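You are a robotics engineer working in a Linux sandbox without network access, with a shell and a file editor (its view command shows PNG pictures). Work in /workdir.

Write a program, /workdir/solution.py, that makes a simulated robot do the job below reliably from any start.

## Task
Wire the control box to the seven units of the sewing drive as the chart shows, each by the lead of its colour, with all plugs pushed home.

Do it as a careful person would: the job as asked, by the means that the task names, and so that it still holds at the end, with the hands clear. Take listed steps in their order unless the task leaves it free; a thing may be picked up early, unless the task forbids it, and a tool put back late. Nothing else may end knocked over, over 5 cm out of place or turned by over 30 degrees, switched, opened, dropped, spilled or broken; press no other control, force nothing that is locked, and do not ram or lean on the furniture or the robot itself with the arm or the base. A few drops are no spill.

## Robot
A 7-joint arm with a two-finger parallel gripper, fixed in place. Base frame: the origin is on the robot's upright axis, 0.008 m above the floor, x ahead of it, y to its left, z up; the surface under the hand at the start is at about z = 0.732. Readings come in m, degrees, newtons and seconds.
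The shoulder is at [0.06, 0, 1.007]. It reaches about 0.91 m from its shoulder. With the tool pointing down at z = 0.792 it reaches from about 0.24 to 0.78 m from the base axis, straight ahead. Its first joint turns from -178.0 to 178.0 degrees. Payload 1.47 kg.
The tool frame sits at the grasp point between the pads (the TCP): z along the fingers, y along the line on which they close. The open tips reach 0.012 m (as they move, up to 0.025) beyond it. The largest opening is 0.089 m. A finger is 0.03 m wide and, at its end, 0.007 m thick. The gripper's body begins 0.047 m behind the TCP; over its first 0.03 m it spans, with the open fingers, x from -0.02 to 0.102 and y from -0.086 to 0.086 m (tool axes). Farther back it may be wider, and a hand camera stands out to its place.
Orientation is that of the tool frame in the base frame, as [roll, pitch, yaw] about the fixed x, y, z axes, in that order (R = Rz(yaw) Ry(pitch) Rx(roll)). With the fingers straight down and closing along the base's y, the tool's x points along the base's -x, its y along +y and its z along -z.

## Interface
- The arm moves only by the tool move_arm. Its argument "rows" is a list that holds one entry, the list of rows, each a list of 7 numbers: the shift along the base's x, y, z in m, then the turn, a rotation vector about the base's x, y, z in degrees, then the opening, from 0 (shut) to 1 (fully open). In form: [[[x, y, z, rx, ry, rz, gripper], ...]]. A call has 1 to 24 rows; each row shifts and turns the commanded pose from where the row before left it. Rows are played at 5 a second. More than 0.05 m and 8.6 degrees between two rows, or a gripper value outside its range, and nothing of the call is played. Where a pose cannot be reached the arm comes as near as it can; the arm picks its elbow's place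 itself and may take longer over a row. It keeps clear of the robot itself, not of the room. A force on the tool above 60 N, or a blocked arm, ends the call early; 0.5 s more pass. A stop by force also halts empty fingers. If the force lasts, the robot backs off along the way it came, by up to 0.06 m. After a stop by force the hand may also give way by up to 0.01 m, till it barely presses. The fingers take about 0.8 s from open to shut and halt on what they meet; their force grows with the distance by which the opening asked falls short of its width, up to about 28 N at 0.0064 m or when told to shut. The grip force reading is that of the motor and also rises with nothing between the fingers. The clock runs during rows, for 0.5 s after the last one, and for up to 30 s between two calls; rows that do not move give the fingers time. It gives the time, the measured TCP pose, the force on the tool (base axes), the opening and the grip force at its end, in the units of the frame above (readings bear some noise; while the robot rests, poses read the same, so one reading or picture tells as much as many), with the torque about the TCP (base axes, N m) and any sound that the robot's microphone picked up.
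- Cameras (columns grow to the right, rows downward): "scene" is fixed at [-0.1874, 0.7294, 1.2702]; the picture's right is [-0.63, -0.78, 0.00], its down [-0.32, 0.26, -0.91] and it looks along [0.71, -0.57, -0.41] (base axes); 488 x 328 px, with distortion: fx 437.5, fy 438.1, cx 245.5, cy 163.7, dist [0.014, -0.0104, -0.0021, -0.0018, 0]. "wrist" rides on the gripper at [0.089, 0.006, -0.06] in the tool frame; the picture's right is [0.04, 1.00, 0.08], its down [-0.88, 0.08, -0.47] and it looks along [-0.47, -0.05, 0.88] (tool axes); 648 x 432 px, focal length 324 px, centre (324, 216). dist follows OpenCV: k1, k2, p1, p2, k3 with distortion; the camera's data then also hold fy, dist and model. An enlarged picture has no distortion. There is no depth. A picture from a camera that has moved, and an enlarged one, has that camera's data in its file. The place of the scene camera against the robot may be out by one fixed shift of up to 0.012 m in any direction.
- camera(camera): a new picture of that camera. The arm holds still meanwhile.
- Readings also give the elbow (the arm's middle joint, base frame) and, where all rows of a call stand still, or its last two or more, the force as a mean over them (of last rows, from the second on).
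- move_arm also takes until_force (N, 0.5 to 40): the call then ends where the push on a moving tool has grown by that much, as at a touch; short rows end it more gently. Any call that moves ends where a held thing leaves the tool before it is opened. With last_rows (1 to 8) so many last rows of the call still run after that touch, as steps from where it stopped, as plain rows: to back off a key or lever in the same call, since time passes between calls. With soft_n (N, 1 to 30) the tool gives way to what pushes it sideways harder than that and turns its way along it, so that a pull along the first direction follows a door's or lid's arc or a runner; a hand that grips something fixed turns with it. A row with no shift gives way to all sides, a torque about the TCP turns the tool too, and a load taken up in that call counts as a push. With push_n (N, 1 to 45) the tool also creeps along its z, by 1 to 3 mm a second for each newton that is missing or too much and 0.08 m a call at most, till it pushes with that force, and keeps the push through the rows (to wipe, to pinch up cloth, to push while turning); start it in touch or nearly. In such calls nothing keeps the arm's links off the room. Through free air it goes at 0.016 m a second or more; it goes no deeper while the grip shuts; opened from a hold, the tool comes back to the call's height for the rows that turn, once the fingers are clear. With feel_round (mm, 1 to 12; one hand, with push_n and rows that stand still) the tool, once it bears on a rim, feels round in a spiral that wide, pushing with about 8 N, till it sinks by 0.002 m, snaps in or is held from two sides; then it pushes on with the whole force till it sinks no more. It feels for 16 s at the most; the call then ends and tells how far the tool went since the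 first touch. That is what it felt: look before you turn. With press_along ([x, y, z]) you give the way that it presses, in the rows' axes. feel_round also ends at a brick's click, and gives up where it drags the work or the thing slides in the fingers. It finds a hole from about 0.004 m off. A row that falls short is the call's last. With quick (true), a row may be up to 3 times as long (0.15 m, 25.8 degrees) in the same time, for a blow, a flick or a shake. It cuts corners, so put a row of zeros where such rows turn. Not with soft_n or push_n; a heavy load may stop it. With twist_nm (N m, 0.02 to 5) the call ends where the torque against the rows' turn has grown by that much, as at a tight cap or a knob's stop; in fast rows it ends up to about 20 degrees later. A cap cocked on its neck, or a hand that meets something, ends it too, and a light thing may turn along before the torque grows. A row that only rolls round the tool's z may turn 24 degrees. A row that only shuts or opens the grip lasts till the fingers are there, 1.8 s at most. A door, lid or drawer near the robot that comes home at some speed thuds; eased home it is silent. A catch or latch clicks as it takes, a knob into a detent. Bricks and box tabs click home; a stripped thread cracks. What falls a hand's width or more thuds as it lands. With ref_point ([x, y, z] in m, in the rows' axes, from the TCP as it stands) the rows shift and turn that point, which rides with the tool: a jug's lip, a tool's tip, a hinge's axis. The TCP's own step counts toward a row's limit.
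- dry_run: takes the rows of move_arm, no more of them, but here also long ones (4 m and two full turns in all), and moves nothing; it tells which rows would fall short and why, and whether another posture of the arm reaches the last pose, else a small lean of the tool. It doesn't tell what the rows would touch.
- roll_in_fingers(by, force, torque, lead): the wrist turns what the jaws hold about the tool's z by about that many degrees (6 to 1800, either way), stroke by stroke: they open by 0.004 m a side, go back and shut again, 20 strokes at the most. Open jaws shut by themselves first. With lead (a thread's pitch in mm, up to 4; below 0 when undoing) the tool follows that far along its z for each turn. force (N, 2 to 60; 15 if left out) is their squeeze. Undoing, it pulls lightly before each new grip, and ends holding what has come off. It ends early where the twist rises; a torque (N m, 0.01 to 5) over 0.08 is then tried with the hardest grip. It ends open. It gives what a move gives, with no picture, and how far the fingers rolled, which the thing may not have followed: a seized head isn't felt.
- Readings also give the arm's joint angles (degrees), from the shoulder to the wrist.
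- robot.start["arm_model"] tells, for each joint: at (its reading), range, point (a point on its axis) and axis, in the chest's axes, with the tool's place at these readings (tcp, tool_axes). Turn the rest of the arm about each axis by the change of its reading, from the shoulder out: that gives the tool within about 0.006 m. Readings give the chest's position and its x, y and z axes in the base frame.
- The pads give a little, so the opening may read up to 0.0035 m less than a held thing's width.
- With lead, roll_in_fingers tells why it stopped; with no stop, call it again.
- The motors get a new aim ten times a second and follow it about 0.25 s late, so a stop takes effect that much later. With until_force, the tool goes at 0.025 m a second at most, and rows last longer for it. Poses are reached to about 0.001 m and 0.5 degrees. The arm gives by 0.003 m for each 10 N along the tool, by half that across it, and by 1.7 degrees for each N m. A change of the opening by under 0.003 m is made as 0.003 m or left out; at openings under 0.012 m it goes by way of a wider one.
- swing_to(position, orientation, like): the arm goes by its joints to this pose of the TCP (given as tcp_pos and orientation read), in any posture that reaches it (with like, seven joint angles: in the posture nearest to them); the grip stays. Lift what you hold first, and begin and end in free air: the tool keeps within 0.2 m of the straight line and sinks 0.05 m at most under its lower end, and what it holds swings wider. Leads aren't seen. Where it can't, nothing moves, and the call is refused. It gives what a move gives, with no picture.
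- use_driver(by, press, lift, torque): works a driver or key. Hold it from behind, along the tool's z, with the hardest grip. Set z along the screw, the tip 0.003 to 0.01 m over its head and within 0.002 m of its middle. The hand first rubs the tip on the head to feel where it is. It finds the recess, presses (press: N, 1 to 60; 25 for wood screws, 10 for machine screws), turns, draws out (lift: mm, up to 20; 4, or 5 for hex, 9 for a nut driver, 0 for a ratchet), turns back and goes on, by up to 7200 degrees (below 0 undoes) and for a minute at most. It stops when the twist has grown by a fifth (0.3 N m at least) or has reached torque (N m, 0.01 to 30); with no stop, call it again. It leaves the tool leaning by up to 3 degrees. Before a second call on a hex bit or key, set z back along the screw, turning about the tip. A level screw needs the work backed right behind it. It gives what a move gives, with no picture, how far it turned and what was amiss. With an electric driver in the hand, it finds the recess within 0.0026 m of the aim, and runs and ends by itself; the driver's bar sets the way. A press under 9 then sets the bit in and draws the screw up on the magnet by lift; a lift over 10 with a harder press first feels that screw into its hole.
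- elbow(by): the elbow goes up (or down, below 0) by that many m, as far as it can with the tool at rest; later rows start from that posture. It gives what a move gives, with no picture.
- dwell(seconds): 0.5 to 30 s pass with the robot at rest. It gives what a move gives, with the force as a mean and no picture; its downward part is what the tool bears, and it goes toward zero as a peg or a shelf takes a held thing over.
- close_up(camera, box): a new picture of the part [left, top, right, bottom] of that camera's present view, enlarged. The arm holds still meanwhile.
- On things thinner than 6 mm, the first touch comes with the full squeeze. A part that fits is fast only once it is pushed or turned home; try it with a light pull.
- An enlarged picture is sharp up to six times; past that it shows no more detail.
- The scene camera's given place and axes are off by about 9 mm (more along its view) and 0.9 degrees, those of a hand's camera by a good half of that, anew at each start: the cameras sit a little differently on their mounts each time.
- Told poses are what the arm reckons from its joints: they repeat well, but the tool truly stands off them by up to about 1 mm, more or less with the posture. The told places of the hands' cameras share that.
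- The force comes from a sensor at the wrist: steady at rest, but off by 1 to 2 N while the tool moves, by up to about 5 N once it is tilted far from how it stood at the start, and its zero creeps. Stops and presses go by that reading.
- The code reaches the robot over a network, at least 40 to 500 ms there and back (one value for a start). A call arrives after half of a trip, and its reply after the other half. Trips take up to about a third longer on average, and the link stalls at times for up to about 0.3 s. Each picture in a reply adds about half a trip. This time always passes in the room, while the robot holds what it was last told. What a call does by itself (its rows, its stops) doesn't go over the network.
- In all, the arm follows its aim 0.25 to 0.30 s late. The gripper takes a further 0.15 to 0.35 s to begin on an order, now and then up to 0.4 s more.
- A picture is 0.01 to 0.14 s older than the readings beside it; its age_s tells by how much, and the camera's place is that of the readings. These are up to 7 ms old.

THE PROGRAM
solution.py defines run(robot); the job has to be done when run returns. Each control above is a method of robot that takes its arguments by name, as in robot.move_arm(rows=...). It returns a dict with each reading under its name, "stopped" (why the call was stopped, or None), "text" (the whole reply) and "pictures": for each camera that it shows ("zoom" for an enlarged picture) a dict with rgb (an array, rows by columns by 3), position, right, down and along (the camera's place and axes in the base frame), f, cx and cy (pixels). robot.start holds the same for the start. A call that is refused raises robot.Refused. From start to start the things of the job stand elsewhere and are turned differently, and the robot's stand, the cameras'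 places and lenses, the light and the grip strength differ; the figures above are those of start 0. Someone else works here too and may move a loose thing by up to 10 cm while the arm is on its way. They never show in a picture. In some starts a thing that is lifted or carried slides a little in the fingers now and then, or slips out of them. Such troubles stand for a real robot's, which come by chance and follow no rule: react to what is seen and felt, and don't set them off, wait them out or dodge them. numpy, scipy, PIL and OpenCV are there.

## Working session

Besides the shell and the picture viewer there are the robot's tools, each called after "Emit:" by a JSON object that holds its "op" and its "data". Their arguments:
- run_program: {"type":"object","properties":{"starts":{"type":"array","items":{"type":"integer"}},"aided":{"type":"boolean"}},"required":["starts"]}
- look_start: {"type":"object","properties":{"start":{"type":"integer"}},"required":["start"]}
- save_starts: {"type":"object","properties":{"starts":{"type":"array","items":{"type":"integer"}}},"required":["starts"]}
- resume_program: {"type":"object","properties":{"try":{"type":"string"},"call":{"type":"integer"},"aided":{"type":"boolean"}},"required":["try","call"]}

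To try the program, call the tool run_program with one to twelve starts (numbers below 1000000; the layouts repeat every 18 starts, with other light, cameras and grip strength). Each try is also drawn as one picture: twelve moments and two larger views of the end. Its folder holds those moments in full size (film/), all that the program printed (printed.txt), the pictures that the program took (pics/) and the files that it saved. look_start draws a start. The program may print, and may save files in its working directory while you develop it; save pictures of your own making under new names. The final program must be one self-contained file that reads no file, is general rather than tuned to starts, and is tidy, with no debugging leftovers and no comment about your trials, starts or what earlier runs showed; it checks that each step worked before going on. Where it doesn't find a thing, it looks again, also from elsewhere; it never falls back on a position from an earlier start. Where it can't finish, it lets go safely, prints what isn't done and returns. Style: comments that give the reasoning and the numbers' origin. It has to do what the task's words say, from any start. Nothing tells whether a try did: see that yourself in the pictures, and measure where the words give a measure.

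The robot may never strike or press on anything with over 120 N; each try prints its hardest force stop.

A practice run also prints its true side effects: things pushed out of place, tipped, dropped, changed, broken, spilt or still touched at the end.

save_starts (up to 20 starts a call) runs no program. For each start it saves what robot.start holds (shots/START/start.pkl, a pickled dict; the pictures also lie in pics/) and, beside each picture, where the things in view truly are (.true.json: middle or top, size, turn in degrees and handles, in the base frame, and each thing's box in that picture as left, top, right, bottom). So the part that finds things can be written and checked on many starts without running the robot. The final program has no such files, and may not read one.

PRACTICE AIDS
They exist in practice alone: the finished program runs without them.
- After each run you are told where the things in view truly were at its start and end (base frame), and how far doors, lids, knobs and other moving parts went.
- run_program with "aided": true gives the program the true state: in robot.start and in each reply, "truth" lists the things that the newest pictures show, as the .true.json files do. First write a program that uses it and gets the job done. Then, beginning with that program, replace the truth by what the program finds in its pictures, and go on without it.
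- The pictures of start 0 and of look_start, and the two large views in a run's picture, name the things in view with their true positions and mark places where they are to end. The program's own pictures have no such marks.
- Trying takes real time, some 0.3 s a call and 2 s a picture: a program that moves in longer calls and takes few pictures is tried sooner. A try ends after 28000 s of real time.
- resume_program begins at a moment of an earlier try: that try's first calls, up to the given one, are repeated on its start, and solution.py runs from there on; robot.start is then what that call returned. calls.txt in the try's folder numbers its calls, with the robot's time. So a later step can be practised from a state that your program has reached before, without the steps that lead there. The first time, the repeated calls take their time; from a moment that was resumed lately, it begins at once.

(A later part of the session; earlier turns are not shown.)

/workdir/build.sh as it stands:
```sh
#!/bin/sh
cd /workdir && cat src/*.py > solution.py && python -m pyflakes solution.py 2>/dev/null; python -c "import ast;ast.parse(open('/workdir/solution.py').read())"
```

```bash
cd /workdir && ./build.sh && python3 -c "import solution" && wc -l src/*.py solution.py
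```

```text
    91 src/a_head.py
   184 src/b_arm.py
   121 src/c_marks.py
   259 src/d_survey.py
   223 src/e_leads.py
    80 src/f_grasp.py
    88 src/f_hold.py
   264 src/g_hand.py
   353 src/h_job.py
    16 src/z_dev.py
  1679 solution.py
  3358 total
```

```bash
cd /workdir && cat src/a_head.py src/b_arm.py src/h_job.py src/z_dev.py
```

```text
import cv2
import numpy as np
from scipy import ndimage
from scipy.optimize import least_squares, linear_sum_assignment
from scipy.sparse.csgraph import dijkstra
from scipy.spatial.transform import Rotation

UP = np.array([0.0, 0.0, 1.0])
UPRIGHT = np.zeros(3)


def unit(v):
    return np.asarray(v, float) / np.linalg.norm(v)


def heading(degrees):
    """The level unit vector with this bearing from the base's x, or one for each of many."""
    angle = np.radians(degrees)
    return np.stack([np.cos(angle), np.sin(angle), 0 * angle], -1)


def bearing(v):
    return float(np.degrees(np.arctan2(v[1], v[0])))


def wrap(degrees):
    return (degrees + 180.0) % 360.0 - 180.0


def turn(axis, degrees):
    return Rotation.from_rotvec(np.asarray(axis, float) * degrees, degrees=True).as_matrix()


def hand_axes(side, lean=UPRIGHT):
    """Tool axes with the camera's side (tool x) at this bearing and the fingers down, but for a lean.

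    The lean is a rotation vector in degrees, in axes that are turned to that bearing.
    """
    return turn(UP, side) @ turn(lean, 1.0) @ np.diag([1.0, -1.0, -1.0])


def leaning(pitch, roll=0.0):
    """The lean that points the fingers toward the camera's side by `pitch`, then to the left of that by `roll`."""
    return Rotation.from_euler("yx", [-pitch, roll], degrees=True).as_rotvec(degrees=True)


def disc(radius):
    size = 2 * int(round(radius)) + 1
    return cv2.getStructuringElement(cv2.MORPH_ELLIPSE, (size, size))


class View:
    """A picture with its pinhole camera. Pixel centres lie at half numbers."""

    def __init__(self, picture, fix=None):
        self.rgb = picture["rgb"]
        self.f, self.centre = picture["f"], np.array([picture["cx"], picture["cy"]])
        self.size = np.array(self.rgb.shape[1::-1])
        self.told_place = np.array(picture["position"], float)
        told = np.stack([picture[k] for k in ("right", "down", "along")], 1)
        self.told_axes = Rotation.from_matrix(told).as_matrix()
        self.correct(np.zeros(6) if fix is None else fix)

    def correct(self, fix):
        """Apply the mount's error: a shift and a rotation vector in the camera's own axes."""
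        self.place = self.told_place + self.told_axes @ fix[:3]
        self.axes = self.told_axes @ Rotation.from_rotvec(fix[3:]).as_matrix()
        return self

    def pixel(self, points):
        local = (np.asarray(points) - self.place) @ self.axes
        return self.centre + self.f * local[..., :2] / np.maximum(local[..., 2:], 1e-3)

    def shows(self, points, margin=0):
        px = self.pixel(points)
        return np.all((px >= margin) & (px <= self.size - margin), axis=-1)

    def ray(self, pixels):
        flat = (np.asarray(pixels, float) - self.centre) / self.f
        rays = np.concatenate([flat, np.ones_like(flat[..., :1])], -1) @ self.axes.T
        return rays / np.linalg.norm(rays, axis=-1, keepdims=True)

    def on_plane(self, pixels, point, normal=UP):
        rays = self.ray(pixels)
        return self.place + rays * (((point - self.place) @ normal) / (rays @ normal))[..., None]

    def sample(self, points, image=None):
        """The picture (or an image of its size) at a two-dimensional array of points."""
        px = (self.pixel(points) - 0.5).astype(np.float32)
        image = self.rgb if image is None else image
        return cv2.remap(image, px[..., 0], px[..., 1], cv2.INTER_LINEAR, borderMode=cv2.BORDER_REPLICATE)

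FULL_OPENING = 0.0888


class Arm:
    """Moves the tool to absolute poses and takes pictures with the hand's camera.

    A pose is a place, the bearing of the camera's side of the hand, and a lean (see hand_axes).
    The wrist's last joint reads about the place's bearing less that side, so keeping the two
    within half a turn of each other keeps the joint in its range.
    """

    def __init__(self, robot):
        self.robot, self.reading = robot, robot.start
        self.aim, self.aim_axes = self.place, self.axes
        self.rests, self.tare, self.heard = 3, np.zeros(3), ""
        self.opening, self.engaged = FULL_OPENING, False
        self.side = bearing(self.axes[:, 0]) % 360.0 - (360.0 if self.reading["joint angles"][6] > 0 else 0.0)
        self.lean = UPRIGHT
        self.fix = np.zeros(6)
        self.first_view = View(robot.start["pictures"]["wrist"])
        self.told_mount = self.axes.T @ (self.first_view.told_place - self.place), self.axes.T @ self.first_view.told_axes
        model = robot.start["arm_model"]
        _, shoulder, _, elbow, wrist = np.array(model["point"][:5])
        self.shoulder = shoulder + robot.start["chest position"]
        self.span = np.linalg.norm(elbow - shoulder) + np.linalg.norm(wrist - elbow)
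        hand = np.array(model["tool_axes"]) @ (model["tcp"] - wrist)
        self.hand_aside, self.hand_length = np.hypot(*hand[:2]), hand[2]

    @property
    def place(self):
        return np.array(self.reading["tcp_pos"], float)

    @property
    def axes(self):
        return Rotation.from_euler("xyz", self.reading["orientation"], degrees=True).as_matrix()

    @property
    def force(self):
        return np.array(self.reading.get("mean force", self.reading["contact_force"]), float) - self.tare

    @property
    def width(self):
        return self.reading["grip_width"]

    @property
    def mount(self):
        """The camera's place and axes in the tool frame."""
        place, axes = self.told_mount
        return place + axes @ self.fix[:3], axes @ Rotation.from_rotvec(self.fix[3:]).as_matrix()

    def spare_reach(self, place, axes):
        """How far the arm is from fully stretched at this pose. The wrist's crank can point at the shoulder."""
        x, y, z = axes.T @ (place - self.shoulder)
        return self.span - np.hypot(np.hypot(x, y) - self.hand_aside, z - self.hand_length)

    def within_reach(self, place, axes, spare=0.005):
        """The place, drawn toward the base as far as need be."""
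        while self.spare_reach(place, axes) < spare:
            place = place - heading(bearing(place)) * 0.005
        return place

    def play(self, rows, **options):
        grip = min(1.0, self.opening / FULL_OPENING)
        self.reading = self.robot.move_arm(rows=[[[*map(float, row), grip] for row in rows]], **options)
        self.heard += str(self.reading.get("heard") or "")
        trace("mv", self.reading, options)  # DEV
        return self.reading

    def move(self, place, side=None, lean=None, opening=None, step=0.04, **options):
        """Go there in a straight line. Returns whether it got there without being stopped."""
        place = np.array(place, float)
        side = self.side if side is None else bearing(place) + wrap(side - bearing(place))
        lean = self.lean if lean is None else np.array(lean, float)
        self.opening = self.opening if opening is None else opening
        swing = abs(side - self.side) + np.linalg.norm(lean - self.lean)
        count = int(max(1, np.ceil(np.linalg.norm(place - self.aim) / step), np.ceil(swing / 7.0)))
        poses = np.linspace([*self.aim, self.side, *self.lean], [*place, side, *lean], count + 1)[1:]
        for first in range(0, count, 22):
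            part = poses[first:first + 22]
            start, rows = np.array([*self.aim, self.side, *self.lean]), []
            for pose in part:
                swing = Rotation.from_matrix(hand_axes(pose[3], pose[4:]) @ self.aim_axes.T).as_rotvec(degrees=True)
                swing *= 8.5 / max(8.5, np.linalg.norm(swing))   # the most that a row may turn
                rows.append([*(pose[:3] - self.aim), *swing])
                self.aim, self.aim_axes, self.side, self.lean = pose[:3], turn(swing, 1.0) @ self.aim_axes, pose[3], pose[4:]
            self.play(rows + [[0] * 6], **options)
            if self.reading["stopped"] or any("out of reach" in key for key in self.reading):
                self.note_stop(start, part[-1])
                return False
        if np.linalg.norm(self.force) < 2.0 and not self.engaged:
            # At rest in free air the tool stands at its aim but for a scatter of half a millimetre.
            self.rests = min(self.rests + 1, 5) if np.linalg.norm(self.place - self.aim) < 0.003 else 1
            self.aim = self.aim + (self.place - self.aim) / self.rests
            error = Rotation.from_matrix(self.axes @ self.aim_axes.T).as_rotvec()
            self.aim_axes = Rotation.from_rotvec(error / self.rests).as_matrix() @ self.aim_axes
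        return True

    def note_stop(self, start, end):
        """After a stop the robot's aim lies on the line of the rows, as far along as the tool got."""
        line = end - start
        share = np.clip((self.place - start[:3]) @ line[:3] / max(line[:3] @ line[:3], 1e-9), 0.0, 1.0)
        pose = start + share * line
        self.aim, self.side, self.lean, self.rests = pose[:3], pose[3], pose[4:], 0
        if np.abs(line[3:]).max() > 0.5 or np.linalg.norm(self.aim - self.place) > 0.005:
            self.note_pose()

    def note_pose(self):
        """Take the tool's pose as the aim, after a move that the robot has cut short or steered by itself."""
        self.aim, self.aim_axes, self.rests = self.place, self.axes, 0
        self.side += wrap(bearing((self.axes @ hand_axes(0, self.lean).T)[:, 0]) - self.side)
        self.lean = Rotation.from_matrix(turn(UP, -self.side) @ self.axes @ hand_axes(0)).as_rotvec(degrees=True)

    def shift(self, by, **options):
        return self.move(self.aim + by, **options)

    def grip(self, opening):
        self.opening = opening
        self.play([[0] * 6] * 2)

    def zero_force(self):
        self.tare = self.tare + self.force

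    def ease(self):
        """Give way till the hand bears on nothing. Arm and grip yield about 0.4 mm for each newton."""
        for _ in range(4):
            if np.linalg.norm(self.force) < 2.0:
                break
            self.play([[*(self.force * 0.00033), 0, 0, 0], [0] * 6])
        self.aim, self.rests = self.place, 0

    def relax(self):
        """Bring the elbow back over the shoulder. It wanders sideways in long moves, toward the joints' limits."""
        joints, round_base = self.reading["joint angles"], bearing(self.aim)
        if abs(joints[2]) > 30 or abs(joints[4]) > 60:
            try:
                self.reading = self.robot.swing_to(
                    position=self.aim.tolist(), orientation=Rotation.from_matrix(self.aim_axes).as_euler("xyz", degrees=True).tolist(),
                    like=[round_base, 0, 0, joints[3], 0, 60, round_base - self.side])
                trace("swing", self.reading)  # DEV
            except self.robot.Refused:
                self.reading = self.robot.elbow(by=0.2)
                trace("elbow", self.reading)  # DEV
            self.play([[0] * 6])

    def travel(self, place, side=None, lean=None, opening=None):
        """A long move through free air, with nothing in the hand."""
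        for _ in range(2):
            arrived = self.move(place, side, lean, opening)
            self.relax()
            self.zero_force()
            if arrived:
                break
        return arrived

    def aim_camera(self, target, distance, twist, pitch=None):
        """Look at a point from that distance, with the wrist turned by `twist` from the arm's own plane.

        With a pitch, the hand leans in that plane till the camera looks that far forward of straight down.
        A sideways lean would swing the elbow out, where the told poses are several times less exact.
        """
        offset, axes = self.mount
        sight = axes @ unit((0, -0.1, 1))   # a little over the picture's middle, away from the fingers
        level = hand_axes(twist) @ sight
        tilt = 0.0 if pitch is None else pitch - np.degrees(np.arctan2(level[0], -level[2]))
        place, lean = target, heading(-90 - twist) * tilt
        for _ in range(4):
            side = bearing(place) + twist
            place = target - hand_axes(side, lean) @ (offset + sight * distance)
        return self.travel(place, side, lean)

    def look(self, target=None, zoom=1.0):
        """A picture, whole or enlarged about a point."""
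        if target is None:
            r = self.robot.camera(camera="wrist"); log("truth", [(t["name"][0], t["centre"], t["yaw"]) for t in r.get("truth", []) if t["name"] in ("blue plug", "purple plug")]); return View(r["pictures"]["wrist"], self.fix)  # DEV
            return View(self.robot.camera(camera="wrist")["pictures"]["wrist"], self.fix)
        offset, axes = self.mount
        local = (self.axes @ axes).T @ (target - self.place - self.axes @ offset)
        whole = self.first_view
        size = np.round(whole.size / zoom / (3, 2)) * (3, 2)
        corner = np.clip(np.round(whole.centre + whole.f * local[:2] / local[2] - size / 2), 0, whole.size - size)
        box = [int(x) for x in (*corner, *(corner + size))]
        return View(self.robot.close_up(camera="wrist", box=box)["pictures"]["zoom"], self.fix)



class Job:
    def __init__(self, robot):
        self.arm = Arm(robot)
        self.sockets, self.loose = [], {}
        self.mistaken, self.failed = [], []   # things that were no plugs after all, and grasps that came to nothing
        self.bench = self.hand = self.palette = self.layout = None

    # Looking

    def overview(self):
        """Pictures from straight above that cover the bench, taken from the end that the hand is nearer to."""
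        self.arm.travel(np.array([*self.arm.aim[:2], max(self.arm.aim[2], self.bench.origin[2] + 0.16)]), lean=UPRIGHT)
        self.arm.opening = FULL_OPENING   # out of the camera's way
        way = 1 if self.bench.locate(self.arm.aim)[0] > 0 else -1
        views = []
        for left in (0.33, 0.0, -0.33):
            self.arm.aim_camera(self.bench.at(way * left, 0.16, 0), 0.37, 0, 2)
            views.append(self.arm.look())
        for socket in self.sockets:
            in_doubt = not self.open_sockets() or socket.misses and not socket.filled
            if in_doubt and not any(view.shows(socket.place, 5) for view in views):
                self.arm.aim_camera(socket.place - self.bench.inward * 0.06, 0.3, 0, 10)
                views.append(self.arm.look())
        return views

    def plugs_in(self, scene, socket):
        """The plugs of a socket's lead in a picture, but for any that is in a socket."""
        plugs = scene.plugs(socket.colour, socket.kind)
        for other in self.sockets:
            if (other.filled or other.half_in) and other.colour == socket.colour:
                seen_at = scene.view.on_plane(scene.view.pixel(other.place - self.bench.inward * 0.016), self.bench.at(0, 0, 0.006))
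                plugs = [plug for plug in plugs if np.linalg.norm(plug.middle - seen_at) > 0.025]
        return plugs

    def check_seated(self, socket, scenes):
        """A tug on a cord may have pulled its plug out again."""
        home = Plug(socket.colour, socket.kind, self.bench.size).at(socket.place - self.bench.inward * 0.014 * self.bench.size, self.bench.facing)
< truncated lines 315-417 >
...Making room

    def spot_merit(self, plug, middles, pointings):
        """How good these places are for a plug to be picked up from."""
        spine = middles[:, None] + np.linspace(-0.028, 0.028, 7)[:, None] * heading(pointings)[:, None]
        _, out, _ = np.moveaxis(self.bench.locate(spine), -1, 0)
        merit = np.minimum(self.layout.room(plug.colour)[self.layout.cells(spine)].min(1), 0.03)
        merit -= np.maximum(0, (0.14 if plug.on_edge else 0.085) - out.min(1)) + 2 * np.maximum(0, out.max(1) - self.bench.depth + 0.04)
        merit -= np.maximum(0, np.linalg.norm((middles - self.arm.shoulder)[:, :2], axis=1) - 0.67)
        merit -= 0.002 * np.maximum(0, np.abs(wrap(pointings - np.degrees(np.arctan2(middles[:, 1], middles[:, 0])))) - 150)
        return merit

    def within_slack(self, socket, places, length):
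        mate = socket.mate
        return np.linalg.norm(places - mate.place, axis=1) < length if mate.filled else np.ones(len(places), bool)

    def failures_at(self, point, radius):
        return sum(np.linalg.norm((grasp.point - point)[:2]) < radius for grasp in self.failed)

    def relocate(self, grasp, shallow, least_width, pivot, shift, turn_by):
        """Grip a lead and lay it elsewhere. Returns whether it got there."""
        self.hand.take(grasp, shallow)
        if self.arm.width < least_width:
            self.hand.let_go(grasp.opening, -grasp.way_in)
        elif self.hand.set_down(grasp, pivot, shift, turn_by):
            return True
        self.failed.append(grasp)
        return False

    def move_by_body(self, plug, socket):
        """Lay the plug where the fingers have room. Returns where to look for it, or None if it cannot be had by its body."""
        options = []
        for along in (0, 0.008, 0.014, 0.02, -0.008, -0.016):
            grasps = (Grasp(self.bench, plug.middle + along * plug.ahead, plug.pointing + back, plug.width, pitch, roll)
                      for pitch, roll in attitudes((0, 15, 30), 24) for back in (0, 180))
            grasp = next((g for g in grasps if g.possible(self.arm)), None)
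            if grasp and (along >= 0 or grasp.pitch == 0):
                clutter = grasp.clutter(self.layout, plug.colour)
                options.append((clutter + 2500 * abs(along) + 3 * abs(grasp.roll) + 250 * self.failures_at(grasp.point, 0.005), clutter, grasp))
        cost, clutter, grasp = min(options, key=lambda option: option[0], default=(np.inf, 0, None))
        if cost > 500 + 400 * socket.misses:
            return None
        steps = np.arange(-0.14, 0.141, 0.01)
        ahead, aside, turn_by = (a.ravel() for a in np.meshgrid(steps, steps, np.arange(-60.0, 61.0, 20.0)))
        shifts = ahead[:, None] * plug.ahead + aside[:, None] * plug.across
        # The cord should trail behind the plug, or it would push the plug about once that is let go.
        merit = self.spot_merit(plug, plug.middle + shifts, plug.pointing + turn_by) - 0.06 * np.hypot(ahead, aside) - 0.1 * np.maximum(0, -ahead)
        merit -= 1e-4 * np.abs(turn_by - np.degrees(np.arctan2(aside, ahead + 0.15))) + (np.hypot(ahead, aside) < 0.015)
        merit -= ~self.within_slack(socket, plug.middle + shifts, SLACK + 0.03)
        merit -= np.abs(wrap(grasp.side - bearing(grasp.place)) + turn_by) > 160
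        best = merit.argmax()
        log("by body", cost, clutter, float((grasp.point - plug.middle) @ plug.ahead), self.bench.locate(plug.middle + shifts[best]), turn_by[best], merit[best])  # DEV
        if self.relocate(grasp, clutter > 12 and abs(grasp.roll) <= 4 and not grasp.pitch, 0.008, plug.middle, shifts[best], turn_by[best]):
            return plug.middle + shifts[best], plug.pointing + turn_by[best]
        return plug.middle, plug.pointing

    def best_pull(self, plug, socket, trail, index):
        """For a grip at this point of the cord: the merit of the best pull, its shift and turn, and where it leaves the plug."""
        ways, lengths = (a.ravel() for a in np.meshgrid(np.arange(0, 360, 15), np.arange(0.04, 0.23, 0.02)))
        shifts = heading(ways) * lengths[:, None]
        # Each piece of the cord follows the one before it.
        chain = np.array([point for point, _, _ in trail[index::-4]] + [plug.middle])
        links = np.linalg.norm(np.diff(chain, axis=0), axis=1)
        chains = np.repeat(chain[None], len(shifts), 0)
        for _ in range(30):
            chains[:, 0] += shifts / 30
            for k, link in enumerate(links):
                gap = chains[:, k + 1] - chains[:, k]
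                chains[:, k + 1] = chains[:, k] + gap * link / np.linalg.norm(gap, axis=1, keepdims=True)
        pointings, trailing = (np.degrees(np.arctan2(gap[:, 1], gap[:, 0])) for gap in (chains[:, -1] - chains[:, -2], chains[:, 1] - chains[:, 0]))
        _, out, _ = self.bench.locate(chains[:, 0]).T
        merit = self.spot_merit(plug, chains[:, -1], pointings) - 0.05 * lengths - 0.3 * (np.linalg.norm(chains[:, -1] - plug.middle, axis=1) < 0.03)
        merit -= (out < 0.08) | (out > self.bench.depth - 0.04) | ~self.within_slack(socket, chains[:, 0], SLACK - 0.005 * index)
        merit -= np.linalg.norm((chains[:, 0] - self.arm.shoulder)[:, :2], axis=1) > 0.68
        # The rest of the cord is stiff enough to shove the other plug about, and a plug in a gap only comes straight out.
        merit -= (0.05 if socket.mate.filled else 0.2) * np.maximum(0, -shifts @ heading(trail[min(index + 10, len(trail) - 1)][1]))
        if self.bench.locate(plug.shoulder + plug.ahead * plug.pin)[1] < 0 and plug.ahead @ self.bench.inward > 0.5:
            merit -= np.abs(shifts @ self.bench.left)
        best = merit.argmax()
        return merit[best], shifts[best], np.clip(wrap(trailing[best] - trail[index][1]), -60, 60), (chains[best, -1], pointings[best])

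    def move_by_cord(self, plug, socket):
        """Draw the plug into the open by its cord. Returns where to look for it, or None if the cord cannot be had."""
        trail, options = self.layout.follow(plug), []
        for index in range(4, len(trail), 2):
            point, way, seen = trail[index]
            point = np.array([*point[:2], self.bench.origin[2] + CORD / 2])
            grasps = (Grasp(self.bench, point, way + back, CORD + 0.003, 0, roll) for _, roll in attitudes((0,), 12) for back in (0, 180))
            grasp = next((g for g in grasps if seen and g.possible(self.arm)), None)
            if grasp:
                cost = 3e-4 * index + 1e-3 * abs(grasp.roll) + 4e-4 * grasp.clutter(self.layout, plug.colour) + 0.05 * self.failures_at(point, 0.025)
                # Toward a socket the cord rises off the bench, and is not where it seems to be.
                options.append((cost + 0.004 * max(0, index - 60) * socket.mate.filled, index, grasp))
        pulls = [(*self.best_pull(plug, socket, trail, index), cost, grasp) for cost, index, grasp in sorted(options)[:8]]
        pulls = [pull for pull in pulls if pull[0] > -0.9]
        if not pulls:
            return None
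        merit, shift, turn_by, end, cost, grasp = max(pulls, key=lambda pull: pull[0] - pull[4])
        twist = wrap(grasp.side - bearing(grasp.place))
        turn_by = np.clip(turn_by, -150 - twist, 150 - twist)
        log("by cord", self.bench.locate(grasp.point), shift @ self.bench.basis.T, self.bench.locate(end[0]), turn_by, merit, cost)  # DEV
        return end if self.relocate(grasp, False, 0.001, grasp.point, shift, turn_by) else (plug.middle, plug.pointing)

    def covered(self, plug):
        """The area in square millimetres of other leads that lie over the plug."""
        along, aside = np.arange(-plug.length / 2 - 0.006, plug.length / 2 + plug.pin, 0.001), np.arange(-0.003, 0.0031, 0.001)
        cells = self.layout.cells(plug.middle + along[:, None, None] * plug.ahead + aside[:, None] * plug.across)
        other = sum(layer[cells] * (along[:, None] < plug.length / 2 - 0.002 if name == "white" else 1)
                    for name, layer in self.layout.maps.items() if name != plug.colour)
        return int(np.sum(other > 0.5))

    def turn_over(self, plug, socket):
        """Roll a flat plug from its narrow side on to a wide one. Returns where it lies, or None if there is no room.

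        Fingers that close on it aslant mostly tip it over. If they take it as it stands, they lay it down
        leaning the other way. The twist in the cord may roll it back, so each try goes the other way round.
        """
        for back, way in ((0, (-1) ** socket.rolls), (180, -(-1) ** socket.rolls)):
            first, *lasts = (Grasp(self.bench, plug.middle, plug.pointing + back, 0.016, 0, roll * way) for roll in (28, -46, -35, 0))
            lasts = [grasp for grasp in lasts if grasp.possible(self.arm)]
            if first.possible(self.arm) and lasts and first.clutter(self.layout, plug.colour) < 50:
                socket.rolls += 1
                log("TURN")  # DEV
                self.hand.take(first)
                if self.arm.width > 0.009:
                    self.hand.roll_over(lasts[-1 if self.hand.holds(plug.height) else 0])
                else:
                    self.hand.let_go(first.opening, -first.way_in)
                return plug.middle, plug.pointing
        return None

    def station_for(self, socket):
        """The socket itself or, if it is out of reach for a grip taken on the bench, a free one of its kind."""
        return next((s for s in (socket, socket.mate, *self.sockets)
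                     if s.kind == socket.kind and not s.filled and pitch_for(self.arm, self.bench, s)), None)

    def wire(self, plug, socket):
        """One attempt at a socket: free the plug if need be, pick it up and plug it in. Returns whether it is home."""
        station = self.station_for(socket)
        if station is None:
            return False
        least = pitch_for(self.arm, self.bench, station)
        seen, fumbled = self.look_closely(socket, plug.middle, plug.pointing), False
        if seen is None and plug.score > 0:
            self.mistaken.append(plug)
        elif seen is None:
            moved = self.move_by_cord(plug, socket)
            seen = moved and self.look_closely(socket, *moved)
        for attempt in range(6):
            if seen is None:
                break
            plug = seen
            options = (plug_grasp(self.bench, plug, pitch, roll) for pitch, roll in attitudes({least, max(least, 17)}, 0 if plug.kind == "flat" else 16))
            grasp = next((g for g in options if g.possible(self.arm)), None)
            covered = self.covered(plug) >= 12 + 8 * attempt
            log("plan", least, plug.on_edge, grasp and (grasp.pitch, grasp.roll, grasp.clutter(self.layout, plug.colour)), self.covered(plug))  # DEV
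            if grasp and not (plug.on_edge or fumbled or covered) and grasp.clutter(self.layout, plug.colour) < 250:
                if self.hand.take(grasp) < 0.0025 and self.hand.holds(plug.width):
                    return self.hand.plug_in(plug, grasp, socket, station)
                self.hand.let_go(grasp.opening, -grasp.way_in)
                moved, fumbled = (plug.middle, plug.pointing), True
            else:
                ways = [self.move_by_body, self.move_by_cord][::-1 if covered != ((attempt + socket.misses) % 3 == 2) else 1]
                moved, fumbled = plug.on_edge and self.turn_over(plug, socket) or ways[0](plug, socket) or ways[1](plug, socket), False
            seen = moved and self.look_closely(socket, *moved)
        return False

    def run(self):
        survey = Survey(self.arm)
        survey.run()
        self.bench = survey.bench
        views = self.overview()
        self.bench.find_edge(views)
        self.palette = Palette(self.bench, views)
        self.take_stock(views)
        depth = self.bench.depth
        survey.adjust(self.feel_bench())
        self.bench, self.sockets = survey.bench, survey.sockets()
        self.bench.depth = depth
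        self.hand = Hand(self.arm, self.bench)
        views = [view.correct(self.arm.fix) for view in views]
        for _ in range(60):
            self.take_stock(views)
            dump(f"stock{self.arm.reading['time']:06.0f}", (views, self.bench, self.palette, [(s.name, s.place, s.colour, s.kind, s.filled) for s in self.sockets]))  # DEV
            if self.arm.reading["time"] > 2300: break  # DEV
            socket = next((s for s in self.sockets if s.half_in), None)
            if socket:
                log("=====", self.arm.reading["time"], socket.name, socket.colour)  # DEV
                socket.filled = self.hand.reseat(socket.half_in, socket)
                self.mistaken += [socket.half_in] * (not socket.filled and socket.waits > 1)
            else:
                plug, socket = self.choose()
                if plug is None:
                    break
                log("=====", self.arm.reading["time"], socket.name, socket.colour)  # DEV
                self.hand.tug = min(8 + 2 * socket.misses, 14)
                socket.filled = self.wire(plug, socket)
            # A socket that was missed steps back till another one is done, which may have made room.
            socket.misses, socket.waits = socket.misses + (not socket.filled), socket.waits + 1
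            for other in self.sockets if socket.filled else ():
                other.waits = 0
            views = self.overview()


def run(robot):
    job = Job(robot)
    try:
        job.run()
    except Trouble as trouble:
        print("Stopped:", trouble)
    for socket in job.open_sockets():
        print(f"Not done: the {socket.colour} lead is not in {socket.name}.")

def log(*a):  # DEV
    with open("log.txt", "a") as f:  # DEV
        print(*[np.round(x, 4).tolist() if isinstance(x, np.ndarray) else round(float(x), 4) if isinstance(x, float) else x for x in a], file=f)  # DEV
def trace(tag, r, options=""):  # DEV
    skip = ('stopped', 'text', 'time', 'tcp_pos', 'orientation', 'contact_force', 'moment', 'grip_width', 'finger_force', 'joint angles', 'elbow', 'chest position', 'chest axes', 'truth', 'pictures', 'arm_model', "joints allow a turn about the tool's z of", 'mean force')  # DEV
    log("   ", tag, r['time'], r['tcp_pos'], r['orientation'], 'F', r['contact_force'], 'M', r['moment'], 'w', r['grip_width'], [round(a) for a in r['joint angles']], options or "", (r['stopped'] or '')[:50], {k: v for k, v in r.items() if k not in skip and not k.startswith('stopped')} or "")  # DEV
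def dump(name, x):  # DEV
    import pickle, types  # DEV
    def conv(o):  # DEV
        if isinstance(o, (list, tuple)): return [conv(a) for a in o]  # DEV
        if isinstance(o, dict): return {k: conv(a) for k, a in o.items()}  # DEV
        if hasattr(o, "__dict__"): return {"__c": type(o).__name__, **{k: conv(a) for k, a in o.__dict__.items() if k not in ("arm", "robot")}}  # DEV
        return o  # DEV
    x = conv(x)  # DEV
    pickle.dump(x, open(name + ".pkl", "wb"))  # DEV
```

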